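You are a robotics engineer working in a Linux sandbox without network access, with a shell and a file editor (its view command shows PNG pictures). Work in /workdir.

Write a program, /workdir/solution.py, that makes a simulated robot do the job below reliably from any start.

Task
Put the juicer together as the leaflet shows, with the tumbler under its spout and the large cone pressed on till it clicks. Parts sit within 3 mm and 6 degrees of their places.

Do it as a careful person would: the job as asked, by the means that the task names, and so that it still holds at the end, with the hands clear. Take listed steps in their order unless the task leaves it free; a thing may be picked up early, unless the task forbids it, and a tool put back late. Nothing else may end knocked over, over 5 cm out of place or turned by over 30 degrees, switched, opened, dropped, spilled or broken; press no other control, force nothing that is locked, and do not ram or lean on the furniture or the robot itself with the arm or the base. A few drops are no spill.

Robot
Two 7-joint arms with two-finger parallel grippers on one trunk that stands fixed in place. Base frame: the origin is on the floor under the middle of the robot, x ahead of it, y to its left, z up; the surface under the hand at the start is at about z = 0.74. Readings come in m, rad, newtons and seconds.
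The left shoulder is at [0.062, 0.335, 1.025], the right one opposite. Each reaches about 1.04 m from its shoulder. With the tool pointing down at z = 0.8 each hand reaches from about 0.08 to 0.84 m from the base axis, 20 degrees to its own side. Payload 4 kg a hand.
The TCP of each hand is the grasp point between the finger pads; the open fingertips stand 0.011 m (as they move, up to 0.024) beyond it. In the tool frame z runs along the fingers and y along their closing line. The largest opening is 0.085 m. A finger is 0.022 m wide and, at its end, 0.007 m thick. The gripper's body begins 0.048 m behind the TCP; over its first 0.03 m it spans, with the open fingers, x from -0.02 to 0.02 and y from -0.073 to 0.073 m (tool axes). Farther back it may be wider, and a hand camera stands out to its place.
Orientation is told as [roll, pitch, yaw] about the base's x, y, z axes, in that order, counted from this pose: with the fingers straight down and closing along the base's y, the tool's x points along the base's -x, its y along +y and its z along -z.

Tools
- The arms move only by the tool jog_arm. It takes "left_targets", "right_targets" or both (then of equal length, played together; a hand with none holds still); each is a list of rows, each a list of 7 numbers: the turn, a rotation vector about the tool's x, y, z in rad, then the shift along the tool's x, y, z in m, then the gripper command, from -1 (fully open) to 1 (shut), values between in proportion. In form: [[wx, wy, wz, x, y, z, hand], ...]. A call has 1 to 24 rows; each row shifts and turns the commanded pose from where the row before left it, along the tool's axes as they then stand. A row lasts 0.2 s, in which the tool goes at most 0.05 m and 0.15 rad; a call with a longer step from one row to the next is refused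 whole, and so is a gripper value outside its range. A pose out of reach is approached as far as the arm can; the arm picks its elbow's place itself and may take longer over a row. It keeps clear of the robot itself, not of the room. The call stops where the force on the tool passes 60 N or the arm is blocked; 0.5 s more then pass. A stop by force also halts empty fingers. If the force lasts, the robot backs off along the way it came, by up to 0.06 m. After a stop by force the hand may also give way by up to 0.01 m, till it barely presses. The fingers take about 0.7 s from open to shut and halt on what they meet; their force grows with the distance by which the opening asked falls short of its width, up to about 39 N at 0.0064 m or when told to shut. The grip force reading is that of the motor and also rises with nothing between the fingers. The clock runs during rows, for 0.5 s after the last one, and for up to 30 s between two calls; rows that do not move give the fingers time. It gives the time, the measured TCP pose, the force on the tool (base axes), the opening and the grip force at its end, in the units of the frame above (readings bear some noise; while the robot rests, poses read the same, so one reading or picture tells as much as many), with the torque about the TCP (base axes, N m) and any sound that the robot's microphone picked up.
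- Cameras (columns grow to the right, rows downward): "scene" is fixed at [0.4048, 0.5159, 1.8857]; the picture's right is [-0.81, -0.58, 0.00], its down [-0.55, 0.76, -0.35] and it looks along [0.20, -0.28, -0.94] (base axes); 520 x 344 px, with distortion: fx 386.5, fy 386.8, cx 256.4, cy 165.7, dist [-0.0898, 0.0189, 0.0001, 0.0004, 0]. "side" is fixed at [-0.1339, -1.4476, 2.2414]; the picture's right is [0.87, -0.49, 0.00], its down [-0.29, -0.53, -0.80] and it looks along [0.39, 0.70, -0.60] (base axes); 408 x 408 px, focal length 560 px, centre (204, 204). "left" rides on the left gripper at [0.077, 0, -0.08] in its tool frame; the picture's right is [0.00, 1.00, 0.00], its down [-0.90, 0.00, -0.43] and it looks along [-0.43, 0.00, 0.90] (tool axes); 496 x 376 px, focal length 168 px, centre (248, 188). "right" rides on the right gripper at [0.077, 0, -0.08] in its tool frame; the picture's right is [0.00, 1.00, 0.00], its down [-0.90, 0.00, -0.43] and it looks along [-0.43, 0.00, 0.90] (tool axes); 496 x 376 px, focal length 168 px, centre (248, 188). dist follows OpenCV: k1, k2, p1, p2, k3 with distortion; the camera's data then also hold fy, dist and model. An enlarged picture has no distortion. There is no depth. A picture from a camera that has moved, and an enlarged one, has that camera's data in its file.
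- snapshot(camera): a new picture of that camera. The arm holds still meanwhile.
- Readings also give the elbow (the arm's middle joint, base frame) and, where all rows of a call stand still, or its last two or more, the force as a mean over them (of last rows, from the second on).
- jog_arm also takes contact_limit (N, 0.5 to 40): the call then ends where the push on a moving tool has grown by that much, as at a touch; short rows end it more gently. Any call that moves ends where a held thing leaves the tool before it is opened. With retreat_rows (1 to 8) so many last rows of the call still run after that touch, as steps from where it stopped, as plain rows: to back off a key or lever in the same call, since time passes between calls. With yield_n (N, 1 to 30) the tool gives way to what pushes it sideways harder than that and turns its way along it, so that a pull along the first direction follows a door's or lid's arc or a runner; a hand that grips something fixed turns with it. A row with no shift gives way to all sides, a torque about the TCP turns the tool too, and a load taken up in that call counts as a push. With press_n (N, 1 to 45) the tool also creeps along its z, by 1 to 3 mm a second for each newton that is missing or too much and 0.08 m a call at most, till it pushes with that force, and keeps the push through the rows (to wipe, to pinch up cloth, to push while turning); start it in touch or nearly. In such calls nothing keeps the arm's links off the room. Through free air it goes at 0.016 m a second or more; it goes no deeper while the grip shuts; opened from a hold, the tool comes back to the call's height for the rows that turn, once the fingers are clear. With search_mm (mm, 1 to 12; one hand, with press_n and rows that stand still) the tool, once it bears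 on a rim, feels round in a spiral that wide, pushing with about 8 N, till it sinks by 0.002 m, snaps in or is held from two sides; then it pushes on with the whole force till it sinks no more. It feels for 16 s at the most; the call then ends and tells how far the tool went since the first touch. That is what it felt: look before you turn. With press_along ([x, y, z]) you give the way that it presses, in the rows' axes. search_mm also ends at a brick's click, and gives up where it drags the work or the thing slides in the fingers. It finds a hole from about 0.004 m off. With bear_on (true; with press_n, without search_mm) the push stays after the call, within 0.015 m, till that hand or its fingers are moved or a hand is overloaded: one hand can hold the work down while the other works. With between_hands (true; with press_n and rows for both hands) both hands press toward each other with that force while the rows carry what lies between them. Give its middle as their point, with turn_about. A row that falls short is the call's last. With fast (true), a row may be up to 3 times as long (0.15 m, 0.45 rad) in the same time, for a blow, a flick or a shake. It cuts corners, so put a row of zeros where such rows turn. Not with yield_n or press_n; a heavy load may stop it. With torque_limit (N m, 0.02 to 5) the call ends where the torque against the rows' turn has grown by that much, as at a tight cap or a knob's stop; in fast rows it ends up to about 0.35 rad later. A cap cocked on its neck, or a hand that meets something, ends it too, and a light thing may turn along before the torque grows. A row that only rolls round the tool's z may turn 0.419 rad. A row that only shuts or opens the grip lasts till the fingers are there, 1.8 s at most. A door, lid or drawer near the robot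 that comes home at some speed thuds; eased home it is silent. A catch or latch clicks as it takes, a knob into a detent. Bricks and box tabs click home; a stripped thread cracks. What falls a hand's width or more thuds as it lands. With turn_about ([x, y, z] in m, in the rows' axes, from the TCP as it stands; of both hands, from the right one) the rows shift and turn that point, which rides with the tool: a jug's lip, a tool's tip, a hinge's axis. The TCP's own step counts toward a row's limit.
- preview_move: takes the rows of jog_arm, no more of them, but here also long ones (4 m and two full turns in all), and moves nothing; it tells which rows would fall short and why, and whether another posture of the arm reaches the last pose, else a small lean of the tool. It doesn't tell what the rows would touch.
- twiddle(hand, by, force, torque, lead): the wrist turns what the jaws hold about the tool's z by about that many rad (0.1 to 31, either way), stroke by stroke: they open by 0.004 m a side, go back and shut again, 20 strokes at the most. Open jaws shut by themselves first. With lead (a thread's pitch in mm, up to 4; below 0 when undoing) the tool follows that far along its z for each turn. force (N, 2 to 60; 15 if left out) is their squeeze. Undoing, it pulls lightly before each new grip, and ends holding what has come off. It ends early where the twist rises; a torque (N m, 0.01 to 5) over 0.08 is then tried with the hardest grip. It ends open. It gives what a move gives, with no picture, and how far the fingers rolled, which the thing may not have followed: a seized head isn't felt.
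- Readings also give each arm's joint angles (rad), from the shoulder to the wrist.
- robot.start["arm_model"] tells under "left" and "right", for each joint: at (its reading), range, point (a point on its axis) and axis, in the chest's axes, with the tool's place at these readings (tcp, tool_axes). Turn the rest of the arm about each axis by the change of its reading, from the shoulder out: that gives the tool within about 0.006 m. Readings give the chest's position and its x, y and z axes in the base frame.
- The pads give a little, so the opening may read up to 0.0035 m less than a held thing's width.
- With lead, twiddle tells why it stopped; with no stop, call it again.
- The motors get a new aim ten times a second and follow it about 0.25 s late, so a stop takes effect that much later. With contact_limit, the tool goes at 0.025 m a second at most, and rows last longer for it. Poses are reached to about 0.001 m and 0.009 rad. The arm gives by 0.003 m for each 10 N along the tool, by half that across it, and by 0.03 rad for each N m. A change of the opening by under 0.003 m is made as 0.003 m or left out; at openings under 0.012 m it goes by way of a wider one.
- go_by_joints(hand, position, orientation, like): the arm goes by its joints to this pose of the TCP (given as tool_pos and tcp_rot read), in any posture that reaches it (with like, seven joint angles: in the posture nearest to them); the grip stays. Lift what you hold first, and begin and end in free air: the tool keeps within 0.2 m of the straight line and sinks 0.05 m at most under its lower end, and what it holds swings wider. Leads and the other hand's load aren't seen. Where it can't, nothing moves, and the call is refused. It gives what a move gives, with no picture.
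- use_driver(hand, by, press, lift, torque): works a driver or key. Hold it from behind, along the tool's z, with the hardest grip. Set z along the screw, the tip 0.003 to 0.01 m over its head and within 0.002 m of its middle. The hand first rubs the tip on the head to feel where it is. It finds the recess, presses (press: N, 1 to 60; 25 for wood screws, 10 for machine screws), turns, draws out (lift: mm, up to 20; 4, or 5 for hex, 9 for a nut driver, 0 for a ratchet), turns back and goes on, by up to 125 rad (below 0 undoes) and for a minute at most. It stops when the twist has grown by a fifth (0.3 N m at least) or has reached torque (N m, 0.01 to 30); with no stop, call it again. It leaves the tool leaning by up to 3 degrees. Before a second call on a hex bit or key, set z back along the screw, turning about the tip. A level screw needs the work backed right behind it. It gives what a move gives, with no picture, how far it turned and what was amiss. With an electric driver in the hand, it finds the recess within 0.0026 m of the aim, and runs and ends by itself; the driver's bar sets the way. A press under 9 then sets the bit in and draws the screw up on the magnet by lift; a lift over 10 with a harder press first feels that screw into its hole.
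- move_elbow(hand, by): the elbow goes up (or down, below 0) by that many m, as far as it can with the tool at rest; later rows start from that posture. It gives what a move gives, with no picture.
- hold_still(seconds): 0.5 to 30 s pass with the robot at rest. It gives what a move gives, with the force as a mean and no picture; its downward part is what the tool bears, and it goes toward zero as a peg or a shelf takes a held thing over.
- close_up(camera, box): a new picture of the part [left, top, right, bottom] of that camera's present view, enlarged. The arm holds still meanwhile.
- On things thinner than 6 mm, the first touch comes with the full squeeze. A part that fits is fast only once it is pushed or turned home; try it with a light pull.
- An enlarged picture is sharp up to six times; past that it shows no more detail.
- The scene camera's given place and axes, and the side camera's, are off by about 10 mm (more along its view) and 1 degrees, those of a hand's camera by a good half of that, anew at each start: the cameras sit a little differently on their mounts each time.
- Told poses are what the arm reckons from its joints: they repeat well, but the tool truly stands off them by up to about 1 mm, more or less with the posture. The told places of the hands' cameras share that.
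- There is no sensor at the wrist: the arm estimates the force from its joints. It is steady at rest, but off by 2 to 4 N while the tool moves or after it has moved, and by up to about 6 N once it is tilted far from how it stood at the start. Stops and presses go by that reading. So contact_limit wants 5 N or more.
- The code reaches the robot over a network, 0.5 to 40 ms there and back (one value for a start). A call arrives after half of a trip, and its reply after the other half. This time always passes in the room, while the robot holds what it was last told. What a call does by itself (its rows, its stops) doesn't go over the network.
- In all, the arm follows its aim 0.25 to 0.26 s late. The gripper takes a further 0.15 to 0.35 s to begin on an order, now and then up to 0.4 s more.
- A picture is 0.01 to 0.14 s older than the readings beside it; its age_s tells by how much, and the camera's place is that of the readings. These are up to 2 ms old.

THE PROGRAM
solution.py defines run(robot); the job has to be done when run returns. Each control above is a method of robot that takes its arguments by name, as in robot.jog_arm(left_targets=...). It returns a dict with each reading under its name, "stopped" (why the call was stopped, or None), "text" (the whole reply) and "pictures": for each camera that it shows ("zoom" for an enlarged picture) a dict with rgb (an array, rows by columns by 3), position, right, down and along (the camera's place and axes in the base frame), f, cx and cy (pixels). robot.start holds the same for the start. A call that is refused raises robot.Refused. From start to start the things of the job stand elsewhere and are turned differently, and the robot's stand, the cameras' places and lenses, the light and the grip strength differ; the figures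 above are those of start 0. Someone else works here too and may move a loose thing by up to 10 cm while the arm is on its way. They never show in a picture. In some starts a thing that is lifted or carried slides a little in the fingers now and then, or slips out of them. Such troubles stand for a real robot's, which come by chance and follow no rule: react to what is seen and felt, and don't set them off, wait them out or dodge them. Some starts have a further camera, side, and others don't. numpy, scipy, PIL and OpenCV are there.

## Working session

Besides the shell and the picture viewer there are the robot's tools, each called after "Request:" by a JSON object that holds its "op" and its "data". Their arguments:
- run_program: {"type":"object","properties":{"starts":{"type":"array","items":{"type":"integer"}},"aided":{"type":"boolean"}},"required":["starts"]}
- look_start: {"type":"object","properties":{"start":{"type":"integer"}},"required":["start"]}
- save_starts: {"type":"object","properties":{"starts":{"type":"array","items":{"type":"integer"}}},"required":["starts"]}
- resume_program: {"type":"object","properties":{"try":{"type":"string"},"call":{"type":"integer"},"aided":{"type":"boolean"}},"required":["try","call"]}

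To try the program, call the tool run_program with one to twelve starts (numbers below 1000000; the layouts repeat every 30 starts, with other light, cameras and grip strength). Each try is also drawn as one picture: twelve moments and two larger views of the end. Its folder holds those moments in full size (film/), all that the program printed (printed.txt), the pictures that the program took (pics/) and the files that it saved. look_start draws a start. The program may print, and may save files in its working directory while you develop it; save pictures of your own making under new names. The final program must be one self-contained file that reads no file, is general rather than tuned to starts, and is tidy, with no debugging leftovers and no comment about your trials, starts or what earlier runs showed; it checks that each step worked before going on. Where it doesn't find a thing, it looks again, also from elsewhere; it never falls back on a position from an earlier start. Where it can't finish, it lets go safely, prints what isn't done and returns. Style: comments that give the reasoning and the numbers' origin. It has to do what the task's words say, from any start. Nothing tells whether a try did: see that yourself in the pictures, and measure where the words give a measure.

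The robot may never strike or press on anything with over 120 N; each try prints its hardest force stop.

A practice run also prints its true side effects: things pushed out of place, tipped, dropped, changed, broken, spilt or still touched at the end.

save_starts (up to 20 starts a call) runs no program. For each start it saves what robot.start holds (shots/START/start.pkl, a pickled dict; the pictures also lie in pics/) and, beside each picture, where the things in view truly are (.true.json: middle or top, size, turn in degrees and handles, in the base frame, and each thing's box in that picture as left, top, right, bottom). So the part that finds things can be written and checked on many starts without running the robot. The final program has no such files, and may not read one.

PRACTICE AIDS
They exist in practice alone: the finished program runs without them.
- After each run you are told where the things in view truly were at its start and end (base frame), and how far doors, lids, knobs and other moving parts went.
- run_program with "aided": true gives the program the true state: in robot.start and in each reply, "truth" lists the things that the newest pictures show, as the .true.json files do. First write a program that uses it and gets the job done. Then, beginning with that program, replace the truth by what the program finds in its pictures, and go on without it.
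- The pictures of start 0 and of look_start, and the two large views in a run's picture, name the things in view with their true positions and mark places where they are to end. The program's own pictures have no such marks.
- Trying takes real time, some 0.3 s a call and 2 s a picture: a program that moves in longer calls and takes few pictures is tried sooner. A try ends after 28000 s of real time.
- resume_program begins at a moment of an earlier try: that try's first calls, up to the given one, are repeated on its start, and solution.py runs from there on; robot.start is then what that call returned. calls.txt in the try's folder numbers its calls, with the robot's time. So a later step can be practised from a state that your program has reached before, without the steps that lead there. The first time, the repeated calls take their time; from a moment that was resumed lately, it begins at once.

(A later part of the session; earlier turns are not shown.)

```bash
cd /workdir && cat src/s2_view.py src/s3_arm.py
```

```text
# ---------------------------------------------------------------- fitting shapes to pictures

class View:
    """A hand-camera picture, the place it was taken from, and how much of it the hand leaves free."""

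    def __init__(self, picture, tool, mount, gap=None, grey=0.0):
        self.camera, self.grey = tool @ mount, grey
        self.focal, self.centre = picture["f"], np.array([picture["cx"], picture["cy"]]) - 0.5
        # The square root evens out the grain between dark and bright areas.
        self.image = cv2.GaussianBlur(16 * np.sqrt(picture["rgb"].astype(np.float32) + 4), (0, 0), 0.8)
        self.free = np.zeros(self.image.shape[:2], np.float32)
        self.free[2:-2, 2:-2] = 1
        for corners in hand_blocks(gap) if gap is not None else ():
            cv2.fillConvexPoly(self.free, cv2.convexHull(self.project(apply(tool, corners)).round().astype(np.int32)), 0)
        # Edge directions as doubled angles, so that dark-on-light and light-on-dark count alike.
        dx, dy = cv2.Sobel(self.image, cv2.CV_32F, 1, 0) / 8, cv2.Sobel(self.image, cv2.CV_32F, 0, 1) / 8
        power = (dx * dx + dy * dy).mean(2)
        self.grain = 0.7 + 2 * np.sqrt(np.median(power))
        scale = self.free / (power + self.grain ** 2)
        self.field = np.dstack([(dx * dx - dy * dy).mean(2) * scale, (2 * dx * dy).mean(2) * scale, self.free])
        self.blurred = {0: self.field}

    @cached_property
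    def colours(self):
        """Brightness and tints against the table's grey, as in COLOURS, with the free share as a fourth channel."""
        logs = 2 * np.log(self.image) @ np.array([[1 / 3, 1, 0], [1 / 3, -1, 1], [1 / 3, 0, -1]], np.float32)
        return np.dstack([logs - self.grey, self.free])

    def table_colour(self):
        table = sample(self.colours, self.project(WORKTOP + grid([0.2, 0.4, 0], 0.01))[None])[0]
        return np.median(table[table[:, 3] > 0.99, :3], axis=0)

    def project(self, points):
        local = (points - self.camera[:3, 3]) @ self.camera[:3, :3]
        return self.centre + self.focal * local[..., :2] / np.maximum(local[..., 2:], 0.002)

    def pixel(self, point):
        """Size of a pixel at the point, in m."""
        return max((point - self.camera[:3, 3]) @ self.camera[:3, 2], 0.02) / self.focal

    def edges(self, body, pose, others=(), most=300):
        """Evenly spread points on the edges of the body that show here, and their normals in the picture.

        A body is a list of (shape, its pose in the body's frame); `others` are (shape, pose) that may hide it.
        """
        placed = [(shape, pose @ offset) for shape, offset in body]
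        found = []
        for shape, where in placed:
            # Marks are too fine to show from afar, and on a fallen part their turn is not known.
            marks = self.pixel(where[:3, 3]) < 0.0012 and tilt_of(where) < TOPPLED
            points, steps, lifted = shape.edges(apply(inv(where), self.camera[:3, 3]), marks)
            found.append([apply(where, points), apply(where, points + steps), apply(where, lifted)])
        points, ends, lifted = np.concatenate(found, axis=1)
        along = self.project(ends) - self.project(points)
        length = np.minimum(np.linalg.norm(along, axis=1), 30)
        chosen = np.flatnonzero(np.diff(np.cumsum(length) // max(2.5, length.sum() / most), prepend=0))
        for shape, where in placed + list(others):
            if len(shape.profile):
                chosen = chosen[~shape.hides(apply(inv(where), lifted[chosen]), apply(inv(where), self.camera[:3, 3]))]
        return points[chosen], along[chosen, ::-1] * [1, -1] / np.linalg.norm(along[chosen], axis=1, keepdims=True)

    def agreement(self, points, normals, shifts, blur=0):
        """For each shift of the edges: their summed agreement with the picture's, and how many are in sight."""
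        if blur not in self.blurred:
            self.blurred[blur] = cv2.GaussianBlur(self.field, (0, 0), blur)
        cosine, sine, free = sample(self.blurred[blur], self.project(points + shifts[:, None])).transpose(2, 0, 1)
        x, y = normals.T
        return np.array([cosine @ (x * x - y * y) + sine @ (2 * x * y), free.sum(1)])

    def match(self, points, normals, reach):
        """The picture's edge within `reach` pixels across each point, and how far to trust it."""
        pixels, steps = self.project(points), np.arange(-reach - 1, reach + 1.1, 0.5)
        across = pixels[:, None] + steps[:, None] * normals[:, None]
        along = normals[:, None, ::-1] * [1, -1]
        profile = sum(sample(self.image, across + k * along, cv2.INTER_CUBIC) for k in (-1.5, 0, 1.5)) / 3
        slope = np.sqrt(((profile[:, 2:] - profile[:, :-2]) ** 2).mean(2))
        before, middle, after = slope[:, :-2], slope[:, 1:-1], slope[:, 2:]
        trust = ((middle >= before) & (middle > after)) * middle ** 2 / (middle ** 2 + self.grain ** 2)
        trust *= sample(self.free, across[:, 2:-2]) > 0.99
        offset = steps[2:-2] + 0.25 * (before - after) / np.minimum(before - 2 * middle + after, -1e-6)
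        best = np.arange(len(points)), (trust * middle ** 0.3 * np.exp(-(steps[2:-2] / reach) ** 2)).argmax(1)
        return pixels + np.clip(offset[best], -reach, reach)[:, None] * normals, trust[best]


def sample(image, pixels, method=cv2.INTER_LINEAR):
    if not pixels.size:
        return np.zeros(pixels.shape[:-1] + image.shape[2:])
    return cv2.remap(image, np.clip(pixels, -9, 9999).astype(np.float32), None, method)


def hand_blocks(gap):
    """Corners of convex blocks that cover the fingers, links and palm, in the tool frame."""
    half, tip = gap / 2, fingertip(gap)
    sections = [(tip + 0.0005, 0.012, half - 0.0005, half + 0.008), (tip - 0.025, 0.012, half - 0.0005, half + 0.0095),
                (tip - 0.027, 0.015, half - 0.0005, half + 0.016), (tip - 0.038, 0.020, half - 0.002, half + 0.020),
                (tip - 0.052, 0.020, 0.7 * half - 0.004, half + 0.033), (-0.075, 0.021, 0.0, max(half + 0.03, 0.06))]
    blocks = [[(i * x, side * y, z) for z, x, *ys in pair for y in ys for i in (-1, 1)]
              for pair in zip(sections, sections[1:]) for side in (-1, 1)]
    return np.array(blocks + [[(i * x, j * y, z) for z, x, y in ((-0.047, 0.012, 0.018), (-0.075, 0.04, 0.04))
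                               for i in (-1, 1) for j in (-1, 1)]])


def grid(spans, steps):
    """All combinations of even steps from -span to span, as rows."""
    counts = np.round(np.divide(spans, steps)).astype(int)
    axes = [np.arange(-count, count + 1) * span / max(count, 1) for span, count in zip(spans, counts)]
    return np.stack(np.meshgrid(*axes), -1).reshape(-1, len(spans))


def agreement(views, body, pose, others, shifts=np.zeros((1, 3)), step=0.0):
    """As View.agreement, over several views, with the pictures blurred to suit the step between the shifts."""
    return sum(view.agreement(*view.edges(body, pose, others, 150 if step else 300), shifts,
                              round(0.5 * step / view.pixel(pose[:3, 3]))) for view in views)


def support(*arguments):
    """Share of the body's edges that the pictures bear out. A body out of sight has none."""
    agreed, in_sight = agreement(*arguments)
    return agreed / (in_sight + 8)


def displaced(pose, pivot, change):
    return pivot @ frame(change[:3], rot(change[3:])) @ inv(pivot) @ pose


def refine(views, body, pose, pivot, spans, change, others, reach):
    """Least squares on the edges' distances, with the spans as a soft limit on the change."""
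    free = np.flatnonzero(spans)
    change = np.array(change, float)
    for share in (1, 0.6, 0.3, 0, 0):
        current, sights = displaced(pose, pivot, change), []
        for view in views:
            points, normals = view.edges(body, current, others)
            pixels = max(2, round(share * reach / view.pixel(current[:3, 3])))
            sights.append((view, apply(inv(current), points), normals, pixels, *view.match(points, normals, pixels)))

        def misses(trial):
            where = displaced(pose, pivot, trial)
            return np.concatenate([((view.project(apply(where, points)) - found) * normals).sum(1)
                                   for view, points, normals, _, found, _ in sights])

        trust = np.concatenate([sight[5] for sight in sights])
        scale = np.concatenate([np.full(len(sight[5]), 0.4 * sight[3]) for sight in sights])
        for _ in range(3):
            miss = misses(change)
            slopes = np.column_stack([(misses(change + 1e-5 * np.eye(6)[i]) - miss) / 1e-5 * spans[i] for i in free])
            # Neighbouring points err alike, so each counts as little.
            weighted = slopes.T * (0.3 * trust / (1 + (miss / scale) ** 2))
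            change[free] -= spans[free] * np.linalg.solve(weighted @ slopes + np.eye(len(free)),
                                                          weighted @ miss + change[free] / spans[free])
    return displaced(pose, pivot, change)


def locate(views, body, pose, spans, others=(), pivot=None, size=0.05):
    """The body's best pose near the given one, and its support.

    `spans` says how far to look: three shifts and three turns, in the axes of `pivot` (the pose itself if None).
    A coarse sweep comes first; `size` is the lever at which a turn counts as a shift.
    """
    pivot, spans = pose if pivot is None else pivot, np.array(spans, float)
    step = 1.5 * min(view.pixel(pose[:3, 3]) for view in views)
    while True:
        shifts, turns = grid(spans[:3], step), grid(spans[3:], step / size)
        if len(turns) <= 130 and len(shifts) <= 8000 and len(shifts) * len(turns) <= 30000:
            break
        step *= 1.2
    scores = np.array([agreement(views, body, displaced(pose, pivot, [0, 0, 0, *turn]), others,
                                 shifts @ pivot[:3, :3].T, step)[0] for turn in turns])
    results = []
    for _ in range(6):
        i, j = np.unravel_index(scores.argmax(), scores.shape)
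        results.append(refine(views, body, pose, pivot, spans, [*shifts[j], *turns[i]], others, 1.5 * step))
        near = np.linalg.norm(turns - turns[i], axis=1)[:, None] * size + np.linalg.norm(shifts - shifts[j], axis=1)
        scores[near < 2.5 * step] = 0
        if scores.max() <= 0:
            break
    # The views disagree among themselves by a millimetre or so, so each is judged where it fits best.
    slack = grid([0.001 * (len(views) > 1)] * 3, 0.0005)
    agreed, in_sight = np.transpose([sum(max(agreement([view], body, fitted, others, slack).T, key=lambda sums: sums[0])
                                         for view in views) for fitted in results])
    best = (agreed - 0.25 * in_sight).argmax()
    return results[best], agreed[best] / (in_sight[best] + 8)


def likeness(views, name, pose, shifts=np.zeros((1, 3))):
    """From 0 to 1: how well the colours suit the part, for each shift of the pose."""
    radius, height, colour = COLOURS[name]
    middle, spread = np.transpose(colour)
    points = apply(pose, ring(radius, height, 6)) + shifts[:, None]
    seen = np.concatenate([sample(view.colours, view.project(points)) for view in views], axis=1)
    fit = np.exp(-(((seen[..., :3] - middle) / spread) ** 4).sum(-1))
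    return (fit * seen[..., 3]).sum(1) / (seen[..., 3].sum(1) + 0.5)


def rests(part, tilts, count=24):
    """Poses of the part on a floor at the origin, tilted by each of the angles (degrees) to every side."""
    poses = []
    for tilt in tilts:
        pose = frame(axes=rot([np.radians(tilt), 0, 0])) @ frame(-UP * part.height / 2)
        poses += [spin(2 * np.pi * k / count) @ raised(pose, -SHAPES[part.name].lowest(pose)) for k in range(count)]
    return poses


def scan(views, part, poses, centre, spans, others, allowed):
    """The part's likeliest allowed pose within `spans` of the centre, and a score from 0 to 1.

    `poses` are those it may have at the origin. The area is swept in tiles, within which the part's outline
    hardly changes. Colour rules out most places before the edges are compared.
    """
    body, step, found = [(SHAPES[part.name], np.eye(4))], 0.004, []
    shifts = grid([0.04, 0.04, spans[2]], [step, step, 2 * step])
    for middle in centre + grid([spans[0] - 0.04, spans[1] - 0.04, 0], 0.079):
        near = sorted(views, key=lambda view: np.linalg.norm(view.camera[:3, 3] - middle))[:4]
        for pose in (shifted(pose, middle) for pose in poses):
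            scores = likeness(near, part.name, pose, shifts)
            likely = shifts[scores > 0.25]
            if len(likely):
                scores = np.sqrt(scores[scores > 0.25]) * support(near, body, pose, others, likely, step)
                found.append((scores.max(), shifted(pose, likely[scores.argmax()]), near))
    results = [(None, 0.0)]
    for _, pose, near in sorted((item for item in found if allowed(item[1])), key=lambda item: -item[0])[:8]:
        freedom = [0.006, 0.006, 0.006, 0.15, 0.15, 0.15] if spans[2] else [0.006, 0.006, 0, 0, 0, 0.3 * (len(poses) > 1)]
        pose, share = locate(near, body, pose, freedom, others, frame(apply(pose, UP * part.height / 2)), part.extent)
        if part.length > part.radius:       # a nose or a spout may point any way
            pose, share = locate(near, body, pose, [0.006, 0.006, 0, 0, 0, np.pi], others, size=0.08)
        results.append((pose, share * np.sqrt(likeness(near, part.name, pose)[0])))
    return max(results, key=lambda result: result[1])

# ---------------------------------------------------------------- the arms

MAX_OPENING = 0.085
UPPER_ARM, FOREARM, HAND = 0.4208, 0.3144, 0.3095   # from robot.start["arm_model"], to the TCP
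REACH = 0.705               # shoulder to wrist, with the elbow still bent by a third of a radian each side
SIDE = {"left": 1, "right": -1}
CAMERA = frame((0.077, 0, -0.08), rot([0, -0.4444, 0]) @ rot(UP * np.pi / 2))   # on either hand, by the data sheet
FOCAL, MIDDLE = 168.5, np.array([248, 188])


def fingertip(opening):
    """How far the tips stand beyond the TCP. The fingers swing on links 0.0572 m long."""
    return 0.011 + np.sqrt(0.0572 ** 2 - (opening / 2 - 0.0052) ** 2) - 0.0433


def hand_outline(opening):
    """Points on the fingers, body, camera and wrist in the tool frame, from the data sheet and pictures."""
    half, tip = opening / 2, fingertip(opening)
    sections = [(tip, 0.011, half + 0.007), (tip - 0.036, 0.011, half + 0.015), (tip - 0.046, 0.016, half + 0.030),
                (-0.048, 0.020, half + 0.031), (-0.074, 0.020, max(half + 0.031, 0.06)),
                (-0.080, 0.038, 0.060), (-0.150, 0.047, 0.047), (-0.360, 0.050, 0.050)]
    points = []
    for a, b in zip(sections, sections[1:]):
        for z, x, y in np.linspace(a, b, int((a[0] - b[0]) / (0.007 if a[0] > -0.07 else 0.025)) + 1, endpoint=False):
            points += [(i * x, j * y, z) for i in (-1, 0, 1) for j in (-1, 1)]
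            points += [(i * x, j * (half if z > -0.048 else y / 3), z) for i in (-1, 1) for j in (-1, 1)]
    points += [(x, y, z) for x in (0.06, 0.095) for y in (-0.03, 0, 0.03) for z in (-0.068, -0.11)]
    points += [(0.085, y, z) for y in (-0.05, 0, 0.05) for z in (-0.15, -0.2)]
    return np.array(points)


def shoulder(side):
    return np.array([0.06, 0.335 * SIDE[side], 1.025])


def posture(side, poses):
    """For tool poses: shoulder-wrist distance, wrist bend and last joint's roll with the elbow up, wrist's x."""
    wrist = poses[..., :3, 3] - HAND * poses[..., :3, 2]
    line = wrist - shoulder(side)
    span = np.linalg.norm(line, axis=-1, keepdims=True)
    along = line / span
    over = UP - along * along[..., 2:]
    over /= np.linalg.norm(over, axis=-1, keepdims=True)
    length = np.clip(span, 0.2, 0.72)
    cosine = (UPPER_ARM ** 2 + length ** 2 - FOREARM ** 2) / (2 * UPPER_ARM * length)
    forearm = (along * length - UPPER_ARM * (cosine * along + np.sqrt(1 - cosine ** 2) * over)) / FOREARM
    x, y, z = np.moveaxis(np.einsum("...i,...ij->...j", forearm, poses[..., :3, :3]), -1, 0)
    return span[..., 0], np.arccos(np.clip(z, -1, 1)), np.arctan2(y, x), wrist[..., 0]


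def strain(side, poses):
    """Zero where the arm is at ease, growing toward its limits, infinite beyond them.

    The wrist bends by 2.04 rad and rolls by 3.05 rad at most; the arm places its elbow itself, hence the margins.
    """
    span, bend, roll, wrist_x = posture(side, poses)
    excess = np.maximum(0, [(span - 0.65) / (REACH - 0.65), (0.38 - span) / 0.08, (bend - 1.7) / 0.25,
                            (0.6 - bend) / 0.3, (np.abs(roll) - 2.2) / 0.5, (0.3 - wrist_x) / 0.1])
    return np.where(excess.max(0) > 1, np.inf, (excess ** 2).sum(0))


def within_reach(side, pose):
    """The pose, drawn level toward the shoulder as far as its height demands."""
    line = pose[:3, 3] - HAND * pose[:3, 2] - shoulder(side)
    level = np.hypot(*line[:2])
    excess = level - np.sqrt(max(REACH ** 2 - line[2] ** 2, 0.04))
    return pose if excess <= 0 else shifted(pose, [*(-excess * line[:2] / level), 0])


class Arm:
    def __init__(self, robot, side):
        self.robot, self.side = robot, side
        self.opening = MAX_OPENING      # as ordered
        self.load = None                # the part in the fingers
        self.hold = None                # its pose in the tool frame
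        self.mount = CAMERA             # the camera's pose in the tool frame
        self.grey = 0.0                 # the table's colour as this camera sees it
        self.sounds = []
        # At home the hand is turned so that its last joint is mid-range.
        self.home = frame((0.48, 0.5 * SIDE[side], 1.08), tool_axes(np.pi + 0.37 * SIDE[side], 0))
        self.read(robot.start)
        self.aim = self.pose            # rows count from the commanded pose

    def read(self, reply):
        roll, pitch, yaw = reply[self.side + "_tcp_rot"]
        self.pose = frame(reply[self.side + "_tool_pos"], rot(UP * yaw) @ rot([0, pitch, 0]) @ rot([roll, 0, 0]) @ DOWNWARD)
        self.gap = reply[self.side + "_finger_gap"]
        self.force = np.array(reply[self.side + "_wrist_force"])
        self.joints = reply[self.side + "_joint angles"]
        self.sounds.append(str(reply.get("heard")))
        self.reply = reply

    def picture(self, box):
        return self.robot.close_up(camera=self.side, box=[int(edge) for edge in box])["pictures"]["zoom"]

    def look(self, point=None, radius=None):
        """A view of the ball round the point, or of all that the camera sees."""
        centre = half = MIDDLE
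        if point is not None:
            local = apply(inv(self.pose @ self.mount), point)
            half = MIDDLE * np.clip(FOCAL * radius / local[2] / MIDDLE[1], 1 / 6, 1)
            centre = np.clip(MIDDLE + FOCAL * local[:2] / local[2], half, 2 * MIDDLE - half)
        return View(self.picture([*(centre - half), *(centre + half)]), self.pose, self.mount, self.gap, self.grey)

    def follow(self, poses, pressing=False, **options):
        """One row to each pose. Returns why the motion was stopped, or None. Unless `pressing`, a lag counts as a stop."""
        for first in range(0, len(poses), 24):
            rows, before = [], self.pose
            for pose in poses[first:first + 24]:
                step = inv(self.aim) @ pose
                rows.append([*rotvec(step[:3, :3]).tolist(), *step[:3, 3].tolist(), float(1 - 2 * self.opening / MAX_OPENING)])
                self.aim = pose
            self.read(self.robot.jog_arm(**{self.side + "_targets": rows}, **options))
            just_now = "left the tool" in str(self.reply["stopped"])
            if self.load and (just_now or self.gap < 0.5 * self.load.width):
                self.load.pose, self.load.lost = (self.pose if just_now else before) @ self.hold, True
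                self.aim, self.load = self.pose, None
                raise Trouble("it slipped out of the fingers")
            short = not pressing and (apart(self.aim, self.pose) > 0.012 or angle_between(self.aim, self.pose) > 0.08)
            if short and not (options or self.reply["stopped"]) and np.linalg.norm(self.force) > 12:
                self.line(self.pose)        # the commanded pose lies beyond an obstacle, and the arm would keep pressing
                return "it met something"
            if self.reply["stopped"] or short or "press_n" in options:
                self.aim = self.pose
                return self.reply["stopped"] or ("it fell short" if short else None)
        return None

    def line(self, goal, step=0.02, **options):
        count = int(max(apart(self.aim, goal) / step, angle_between(self.aim, goal) / 0.1)) + 1
        down = frame(axes=DOWNWARD)
        return self.follow([pose @ down for pose in blend(self.aim @ down, goal @ down, count)], **options)

    def settle(self, goal, tolerance=0.0005):
        """Take out the millimetre or so by which the tool stays off its commanded pose."""
        for _ in range(3):
            if apart(self.pose, goal) < tolerance and angle_between(self.pose, goal) < 10 * tolerance:
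                break
            self.aim = self.pose
            self.line(goal)
        self.aim = goal

    def unwind(self):
        """Up, and home by the joints, into a posture with the elbow up and every joint mid-range."""
        rise = self.home[2, 3] - self.pose[2, 3]
        if rise > 0.07 and self.line(within_reach(self.side, raised(self.pose, rise))):
            raise Trouble(f"the {self.side} arm does not come up")
        with suppress(self.robot.Refused):
            self.read(self.robot.go_by_joints(hand=self.side, position=self.home[:3, 3].tolist(),
                                              orientation=[0, 0, float(yaw_of(self.home[:3, :3] @ DOWNWARD))],
                                              like=[-0.37, 0.4, 0, 1.3, 0, 1.45, 0]))
            self.aim = self.pose

    def grip(self, opening):
        self.opening = opening
        self.follow([self.aim])

    def outline(self):
        points = hand_outline(max(self.opening, self.gap))
        return points if self.load is None else np.concatenate([points, apply(self.hold, self.load.hull())])

    def sweep(self, goal):
        """Poses on the straight way to the goal, turning the way round that the last joint allows."""
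        pivot = frame(axes=DOWNWARD)
        if self.load and tilt_of(self.aim @ self.hold) < TOPPLED:
            pivot = self.hold       # so that an upright load stays upright
        a, b = self.aim @ pivot, goal @ pivot
        short = wrap(yaw_of(b) - yaw_of(a))
        best = None
        for turn in (short, short - np.copysign(2 * np.pi, short)):
            count = int(max(apart(a, b) / 0.015, abs(turn) / 0.07, (tilt_of(a) + tilt_of(b)) / 0.07)) + 1
            poses = [self.aim] + [pose @ inv(pivot) for pose in blend(a, b, count, turn)]
            roll = np.unwrap(posture(self.side, np.array(poses))[2])
            actual = -SIDE[self.side] * self.joints[6]
            end = abs(roll[-1] - roll[0] + actual + wrap(roll[0] - actual))
            if best is None or end < best[0]:
                best = end, poses
        return best[1]

    def travel(self, goal, solids, margin=0.02):
        """Go to the goal as low as the things in between allow, so that a load that slips has little to fall."""
        outline, poses = self.outline(), self.sweep(goal)
        places = np.array([pose[:3, 3] for pose in poses])
        distance = np.linalg.norm(places[:, None, :2] - places[None, :, :2], axis=2)
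        heights = places[:, 2] if self.load is None else np.full(len(poses), min(places[[0, -1], 2]))
        path = poses
        for _ in range(3):
            needed = np.array([pose[2, 3] + rise_to_clear(apply(pose, outline), solids, margin) for pose in path])
            needed[[0, -1]] = np.maximum(needed[[0, -1]], places[[0, -1], 2])
            heights = np.maximum(heights, (needed[None, :] - 2 * distance).max(1))     # climb two in one at most
            path = [within_reach(self.side, raised(pose, z - pose[2, 3])) for pose, z in zip(poses, heights)]
        stopped = self.follow(spaced([self.aim] + path + [goal], 0.04 if self.load is None else 0.02))
        if not stopped:
            self.settle(goal, 0.003)
        if stopped or apart(self.pose, goal) > 0.006:
            raise Trouble(f"the {self.side} arm did not arrive: {stopped or 'out of reach'}")


def spaced(poses, step):
    """The path resampled into rows of at most `step` m and 0.12 rad, starting and ending gently."""
    moves = [inv(a) @ b for a, b in zip(poses, poses[1:])]
    turns = [rotvec(move[:3, :3]) for move in moves]
    marks = np.cumsum([0] + [max(np.linalg.norm(move[:3, 3]) / step, np.linalg.norm(turn) / 0.12, 1e-6)
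                             for move, turn in zip(moves, turns)])
    pace = np.ones(int(marks[-1]) + 2)
    pace[[0, -1]] = 0.5
    rows = []
    for mark in np.cumsum(pace) / pace.sum() * marks[-1]:
        i = min(np.searchsorted(marks, mark), len(moves)) - 1
        share = (mark - marks[i]) / (marks[i + 1] - marks[i])
        rows.append(poses[i] @ frame(moves[i][:3, 3] * share, rot(turns[i] * share)))
    return rows
```

```bash
cd /workdir && cat src/s4_plan.py src/s5_job.py
```

```text
# ---------------------------------------------------------------- choosing hand, grip and lean

SLACK = 0.007       # by which the fingers open to let go
HOVER = 0.015       # of a part over what it goes on to, before it is lowered
MAX_LEAN = 1.15     # any flatter, and the wrist would be on the table
PAD = 0.009         # from the fingertip back to the point of the pad that bears on a part


def grasp_frame(part, yaw, lean, side):
    """The tool in the part's frame."""
    axes = tool_axes(yaw, lean)
    height = part.tips + 0.011 * abs(np.sin(lean)) + PAD * np.cos(lean)
    return frame(UP * max(height, part.tips + PAD) - axes @ [0, side * part.offset, fingertip(part.width) - PAD], axes)


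def grasps_for(part, pose):
    """All grips on the part as it lies. The hand may lean against its axis by as much more as it is tilted."""
    tilt, count = tilt_of(pose), part.faces or 24
    yaws = np.arange(count) * 2 * np.pi / count
    if tilt > TOPPLED:      # its x axis is level then, and the fingers have to close nearly along it
        yaws = np.radians([side + turn for side in (-90, 90) for turn in ((0,) if part.faces else range(-40, 41, 10))])
    leans = [lean for lean in np.radians(np.arange(-180, 181, 5)) if abs(lean) < MAX_LEAN + tilt]
    tools = pose @ np.array([grasp_frame(part, yaw, lean, side) for yaw in yaws for lean in leans
                             for side in ((-1, 1) if part.offset else (0,))])
    # The fingertips, whose corners are bevelled by 5 mm, must stay above what the part rests on, and still cover it.
    corners = [(i * (0.006 + bevel), j * (part.opening / 2 + 0.007), fingertip(part.width) - bevel, 1)
               for bevel in (0, 0.005) for i in (-1, 1) for j in (-1, 1)]
    rises = np.maximum(0, SHAPES[part.name].lowest(pose) - (tools[:, 2] @ np.transpose(corners)).min(1))
    return np.array([inv(pose) @ raised(tool, rise) for tool, rise in zip(tools, rises) if rise < PAD])


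def backed(pose, distance):
    return pose @ frame((0, 0, -distance))


def standoff(part):
    """How far the hand stands back from its grip to be clear of the part."""
    return part.height - part.tips + 0.035


@dataclass
class Plan:
    cost: float
    side: str
    grasp: np.ndarray       # the tool in the part's frame
    goal: np.ndarray        # the part where it is set down
    seat: np.ndarray = None     # the same in the base's frame, if it is on the juicer


def room(part, grasp, pose, solids, opening):
    """Least clearance of the hand, at its grip on the part and on its way there along the fingers."""
    own = solids_of([Part("", part.solids[1:], pose=np.eye(4))])
    outline = hand_outline(opening)
    points = np.concatenate([apply(backed(grasp, back), outline) for back in np.linspace(0, standoff(part), 5)])
    body = apply(pose @ grasp, outline[outline[:, 2] < -0.04])
    return min(clearance(apply(pose, points), solids), clearance(points, own) + 0.008, body[:, 2].min() - TABLE - 0.01)


def awkwardness(side, poses):
    """Strain of the arm, plus a price for leaning, which is higher with the camera underneath."""
    lean = np.arccos(np.clip(-poses[..., 2, 2], -1, 1))
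    return strain(side, poses) + np.where(lean < MAX_LEAN, 2 * lean ** 2, np.inf) + 0.15 * np.maximum(0, -poses[..., 2, 0])


def plan_move(part, start, goals, solids, entry=0.0, loose_turn=0.0, failed=()):
    """The easiest way to take the part from `start` to one of the `goals` in one grip, or None.

    With the fingers upright the arms reach neither the top of the juicer nor the far parts, so the hand may
    lean. `loose_turn` keeps room for a turn at the goal that is only known once the part is in the hand.
    Grips close to the tool poses in `failed` cost extra.
    """
    grasps, goals, sides = grasps_for(part, start), np.array(goals), list(SIDE)
    taken, set_down = start @ grasps, goals[:, None] @ grasps
    costs = []
    for side in sides:
        cost = awkwardness(side, taken) + strain(side, raised(taken, 0.03)) + awkwardness(side, set_down)
        for turn in {-loose_turn, loose_turn}:
            cost += strain(side, raised((goals @ spin(turn))[:, None] @ grasps, entry + HOVER)) / (1 + (turn != 0))
        for tool in failed:
            cost += 0.5 * (np.linalg.norm(taken - tool, axis=(1, 2)) < 0.7)
        costs.append(cost + 0.1 * np.abs(posture(side, taken)[2] - posture(side, set_down)[2]))
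    costs = np.array(costs)
    best, room_at_start = None, {}
    for index in np.argsort(costs, axis=None):
        i, j, k = np.unravel_index(index, costs.shape)
        if costs[i, j, k] >= (best.cost if best else np.inf):
            break
        if k not in room_at_start:
            room_at_start[k] = room(part, grasps[k], start, solids, part.opening)
        if room_at_start[k] < 0.002:
            continue
        rooms = np.array([room_at_start[k], room(part, grasps[k], goals[j], solids, part.width + SLACK)])
        cost = costs[i, j, k] + 2 * (np.maximum(0, 1 - rooms / 0.014) ** 2).sum()
        if rooms.min() > 0.002 and (best is None or cost < best.cost):
            best = Plan(cost, sides[i], grasps[k], goals[j])
    return best


def seats(part, base):
    """All poses in which the part sits on the juicer."""
    count = part.fits or 24
    return [base.pose @ upright(part.seat[0], 0, part.seat[1], 2 * np.pi * i / count) for i in range(count)]


def easiest(arm, poses, solids, margin=0.015):
    """Of the given tool poses, the clear one that strains the arm least; None if there is none."""
    poses, outline = np.array(poses), arm.outline()
    costs = strain(arm.side, poses) + 0.05 * np.abs(posture(arm.side, poses)[2]) + 0.002 * np.arange(len(poses))
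    for i in np.argsort(costs):
        if np.isfinite(costs[i]) and rise_to_clear(apply(poses[i], outline), solids, margin) <= 0:
            return poses[i]
    return None


def viewpoints(target, direction, distance):
    """Tool poses whose camera looks at the target along the direction, rolled every way about it."""
    direction = np.asarray(direction, float) / np.linalg.norm(direction)
    axes = rot(np.cross(-UP, direction) / max(np.hypot(*direction[:2]), 1e-9) * np.arccos(-direction[2])) @ DOWNWARD
    return [frame(target - distance * direction, axes) @ spin(roll) @ inv(CAMERA) for roll in np.arange(24) * np.pi / 12]


# ---------------------------------------------------------------- knowing where things are

SURE = 0.45         # support from which a fit is believed; a wrong place stays under 0.3
CLEAR = 0.72        # support from which one picture is enough
BY_SIZE = ("base", "cover", "bowl", "strainer", "tumbler", "large cone", "small cone", "stand", "block")
FLOORS = {"base": 0.105, "bowl": 0.109, "strainer": 0.134}     # of the juicer's top, with that part on
STAND_FLOOR = 0.004
AREA = (0.36, 0.60, 0)      # half the size of the worktop that is searched


class Workplace:
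    """The parts as last seen, and the arms that look at them."""

    def __init__(self, robot):
        self.arms = {side: Arm(robot, side) for side in SIDE}
        self.parts = make_parts()
        self.base, self.stand = self.parts["base"], self.parts["stand"]
        self.seen_by = None     # the arm whose camera measured the juicer last

    def group(self, part):
        """The parts that move as one with this one."""
        return [other for other in self.parts.values() if other is part or (other.placed and part is self.base)]

    def body(self, part):
        return [(SHAPES[other.name], inv(part.pose) @ other.pose) for other in self.group(part)]

    def others(self, part):
        return [other for other in self.parts.values() if not other.lost and other not in self.group(part)]

    def shapes(self, part):
        return [(SHAPES[other.name], other.pose) for other in self.others(part)]

    def solids(self, without=None):
        return solids_of(part for part in self.parts.values() if part is not without)

    def update(self, part, pose):
        for other in self.group(part):
            if other is not part:
                other.pose = pose @ inv(part.pose) @ other.pose
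        part.pose = pose

    def on_juicer(self, part):
        x, y, _ = apply(inv(self.base.pose), part.middle)
        return -0.08 < x < 0.15 and abs(y) < 0.08 and SHAPES[part.name].lowest(part.pose) > TABLE + 0.01

    def park(self, arm):
        """Out to the arm's own side, where it is in nobody's way."""
        if apart(arm.pose, arm.home) > 0.01:
            with suppress(Trouble):
                arm.travel(arm.home, self.solids(), 0.03)
            if apart(arm.pose, arm.home) > 0.01 or arm.joints[1] < 0.1 or abs(arm.joints[2]) > 0.9:
                arm.unwind()

    def go(self, arm, goal, margin=0.025):
        for other in self.arms.values():
            # The wrist flips over where a way passes through its straight position.
            if other is not arm or (not arm.load and posture(arm.side, np.array(arm.sweep(goal)))[1].min() < 0.5):
                self.park(other)
        arm.travel(goal, self.solids(arm.load), margin)

    def survey_poses(self, arm, x=0.56):
        """A row of poses from the arm's side to the middle, high over the tallest thing, looking down."""
        side = SIDE[arm.side]
        return [frame((x, y * side + 0.03, 1.08), tool_axes(-side * np.pi / 2, 0.2)) for y in (0.45, 0.25, 0.05)]

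    def calibrate(self, arm):
        """Find how the camera sits on its mount from where it sees the open fingers, against several backgrounds."""
        views = []
        for x in (0.56, 0.5):
            for pose in self.survey_poses(arm, x):
                self.go(arm, pose)
                views.append(View(arm.picture([110, 170, 386, 376]), np.eye(4), CAMERA))
            error, share = locate(views, [(FINGERS, np.eye(4))], np.eye(4), [0.02] * 3 + [0.03] * 3,
                                  pivot=frame((0, 0, -0.02)), size=0.03)
            if share > SURE:
                arm.mount = inv(error) @ CAMERA
                arm.grey = arm.look().table_colour()
                return
        raise Trouble(f"the {arm.side} camera does not show its fingers")

    def survey(self, arm, x=0.56):
        views = []
        for pose in self.survey_poses(arm, x)[::-1]:
            self.go(arm, pose)
            views.append(arm.look())
        return views

    def take_stock(self):
        """A first, rough place for every part. The big ones come first, since they hide the small."""
        views = []
        for arm in self.arms.values():
            arm.unwind()
        for arm in self.arms.values():
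            self.calibrate(arm)
            views += self.survey(arm)
        for part in map(self.parts.get, BY_SIZE):
            part.lost = not self.pick_out(part, views, WORKTOP, AREA)
        if not self.stand.lost:
            self.parts["shaft"].pose, self.parts["shaft"].lost = self.in_stand(), False

    def in_stand(self):
        """Where the shaft is kept. It is too thin to be picked out from afar."""
        return raised(self.stand.pose, STAND_FLOOR)

    def pick_out(self, part, views, centre, spans, tilts=(), least=0.2):
        """Move the part's pose to the likeliest in a region, upright or at one of the tilts, if one is likely enough."""
        taken = solids_of(other for other in self.others(part) if other.name != "shaft") * [1, 1, 0, 1, 1]

        def allowed(pose):
            return spans[2] or gaps(apply(pose, [UP * part.height / 2]), taken)[0].min(initial=1) > 0.3 * part.radius

        poses = rests(part, [0], 12 if part.faces else 1)[:6] + rests(part, tilts)
        pose, score = scan(views, part, poses, centre, spans, self.shapes(part), allowed)
        if score > least:
            self.update(part, pose)
        return score > least

    def glance(self, arm):
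        """Follow loose parts that someone has moved, so that the hands do not run into them."""
        view = arm.look()
        for part in map(self.parts.get, BY_SIZE):
            if not part.lost and part.pose[2, 3] < TABLE + 0.001 and self.group(part) == [part] and part is not arm.load:
                agreed, in_sight = agreement([view], self.body(part), part.pose, self.shapes(part), grid([0.004, 0.004, 0], 0.002))
                if in_sight.max() > 20 and agreed.max() < 0.25 * in_sight.max():
                    self.pick_out(part, [view], part.pose[:3, 3], (0.12, 0.12, 0), least=SURE)

    def hidden(self, part, eye):
        """Share of the part's girth that other parts hide from the eye."""
        girth = apply(part.pose, ring(part.radius, 0.75 * part.height))
        return np.mean(np.any([shape.hides(apply(inv(pose), girth), apply(inv(pose), eye))
                               for shape, pose in self.shapes(part)], axis=0))

    def viewpoints(self, target, distance, arms, part=None):
        """Arms and tool poses that show the target, and the part there: from as high up as can be, then from other sides."""
        used = []
        for slant in (0, 0.25, 0.5, 0.75):
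            for heading in np.radians([0, 50, -50, 100, -100, 150, -150] if slant else [0]):
                direction = rot(UP * heading) @ [np.sin(slant), 0, -np.cos(slant)]
                if (any(direction @ other > np.cos(0.45) for other in used)
                        or (part and self.hidden(part, target - distance * direction) > 0.4)):
                    continue
                for arm in arms:
                    pose = easiest(arm, viewpoints(target, direction, distance), self.solids(), 0.03)
                    if pose is not None and strain(arm.side, pose) < 0.7:
                        used.append(direction)
                        arms = sorted(arms, key=lambda other: other is not arm)
                        yield arm, pose
                        break

    def fit(self, views, part, stages, pivot=None):
        """Fit the part with ever more freedom. A change of height and tilt is taken only if it is clearly better."""
        best, best_share = part.pose, -1
        for spans in stages:
            start = best if best_share > SURE else part.pose
            pose, share = locate(views, self.body(part), start, spans, self.shapes(part),
                                 frame(apply(start, UP * part.height / 2)) if pivot is None else pivot, max(part.radius, 0.04))
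            if share > best_share + 0.08 * (spans[2] > 0):
                best, best_share = pose, share
            if best_share > 0.85:
                break
        return best, best_share

    def measure(self, arm, part, reach):
        """Correct the part's place by an enlarged picture from where the arm is. False if it does not show there."""
        pose, share = self.fit([arm.look(part.middle, part.extent + reach)], part, [[reach, reach, 0, 0, 0, 0]])
        if share > SURE:
            self.update(part, pose)
        return share > SURE

    def sight_juicer(self, arm):
        """Correct the juicer's place if enough of it shows past the hand and its load. False if it is gone."""
        view = arm.look(apply(self.base.pose, [0.03, 0, 0.1]), 0.11)
        if agreement([view], self.body(self.base), self.base.pose, self.shapes(self.base))[1, 0] < 60:
            return True
        pose, share = self.fit([view], self.base, [[0.004, 0.004, 0, 0, 0, 0.01], [0.012, 0.012, 0, 0, 0, 0.1]])
        if share > SURE:
            self.update(self.base, pose)
        return share > 0.3

    def confirm(self, part, arms):
        """Look closely at the part's supposed place. If in doubt, look from more sides and allow any height and tilt."""
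        shape, views, share = SHAPES[part.name], [], 0.0
        level = tilt_of(part.pose) < 0.01
        turn = 0.15 if part is self.base or not level else np.pi / part.repeats if part.repeats else 0.0
        # With the turn known the shifts are swept more finely, which tells the block's grooves apart.
        stages = [[0.012, 0.012, 0, 0, 0, turn], [0.008, 0.008, 0, 0, 0, 0]]
        for arm, pose in self.viewpoints(part.middle, 0.13 + part.height / 2 + part.extent / 2, arms, part):
            self.go(arm, pose)
            if not views and self.on_juicer(part):
                self.seen_by = arm if self.sight_juicer(arm) else None
            views.append(arm.look(part.middle, part.extent + 0.012))
            if len(views) == 2 and part is not self.base:
                stages.append([0.008, 0.008, 0.01, 0.15, 0.15, min(turn, 0.1)])
            found, share = self.fit(views, part, stages)
            if part.name == "bowl":
                share = min(share, 0.15 + support(views, [(Shape(**SPOUT), np.eye(4))], found, [(shape, found)])[0])
            if len(views) == 3 or (share > CLEAR and (level or len(views) == 2)):
                break
        if share > SURE:
            in_stand = part.name == "shaft" and apart(found, self.in_stand()) < 0.006
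            self.update(part, settled(part, found, TABLE + STAND_FLOOR * in_stand))
            self.seen_by = arm if part is self.base else self.seen_by
        part.lost = share <= SURE
        return share > SURE

    def look_round(self, centre, radius, arms):
        """Views of all that is within the radius of a point, from three sides."""
        views = []
        for arm, pose in islice(self.viewpoints(centre, 0.15 + radius, arms), 3):
            self.go(arm, pose)
            views.append(arm.look(centre, radius))
        return views

    def searches(self, part, arms):
        """Ways to find a missing part, the likeliest first. Each yields whether it has a new pose to offer."""
        propped = range(15, 121, 15) if part.topples else range(10, 41, 10)
        if part.pose is not None:
            centre, was_up = np.array([*part.middle[:2], TABLE]), part.middle[2] > TABLE + FLOORS["base"]
            views = self.look_round(centre, 0.2, arms)
            if part is self.base:
                self.update(part, self.fit(views, part, [[0.11, 0.11, 0, 0, 0, 0.4]])[0])
                yield True
            yield self.pick_out(part, views, centre, (0.2, 0.2, 0), part.topples)
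            if was_up:
                top = self.base.pose[:3, 3] + UP * (0.024 + max(z for name, z in FLOORS.items() if self.parts[name].placed))
                yield self.pick_out(part, self.look_round(top, 0.11, arms), top, (0.04, 0.04, 0.024), propped)
            if part is not self.base:
                yield self.pick_out(part, views, centre + UP * 0.008, (0.12, 0.12, 0.008), propped)
        for x in (0.56, 0.46):
            views = [view for arm in self.arms.values() for view in self.survey(arm, x)]
            yield self.pick_out(part, views, WORKTOP, AREA, part.topples)

    def examine(self, part, arm=None):
        """Make sure of the part's pose, with that arm's camera if it can. If the part is gone, search for it."""
        if part.name == "shaft" and (part.pose is None or np.isclose(part.pose[2, 3], TABLE + STAND_FLOOR)):
            self.examine(self.stand)
            part.pose, part.lost = self.in_stand(), False
        place = frame(WORKTOP) if part.pose is None else part.pose
        arms = sorted(self.arms.values(), key=lambda other: (other is not arm, apart(other.pose, place)))
        if not part.lost and self.confirm(part, arms):
            return
        last_seen = part.pose
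        if not any(found and self.confirm(part, arms) for found in self.searches(part, arms)):
            self.update(part, last_seen)
            raise Trouble(f"the {part.name} is not to be found")


def settled(part, pose, floor):
    """A fitted pose, made exact where the part plainly stands or lies on a floor at that height."""
    middle, tilt, axes = apply(pose, UP * part.height / 2), tilt_of(pose), pose[:3, :3]
    resting = SHAPES[part.name].lowest(pose) < floor + 0.0025
    if resting and tilt < 0.06:
        axes = rot(UP * yaw_of(pose))
    elif TOPPLED < tilt < np.pi - TOPPLED:
        axes = rot(UP * np.arctan2(pose[0, 2], -pose[1, 2])) @ rot([tilt, 0, 0])
    pose = frame(middle, axes) @ frame(-UP * part.height / 2)
    return raised(pose, floor - SHAPES[part.name].lowest(pose)) if resting else pose
```

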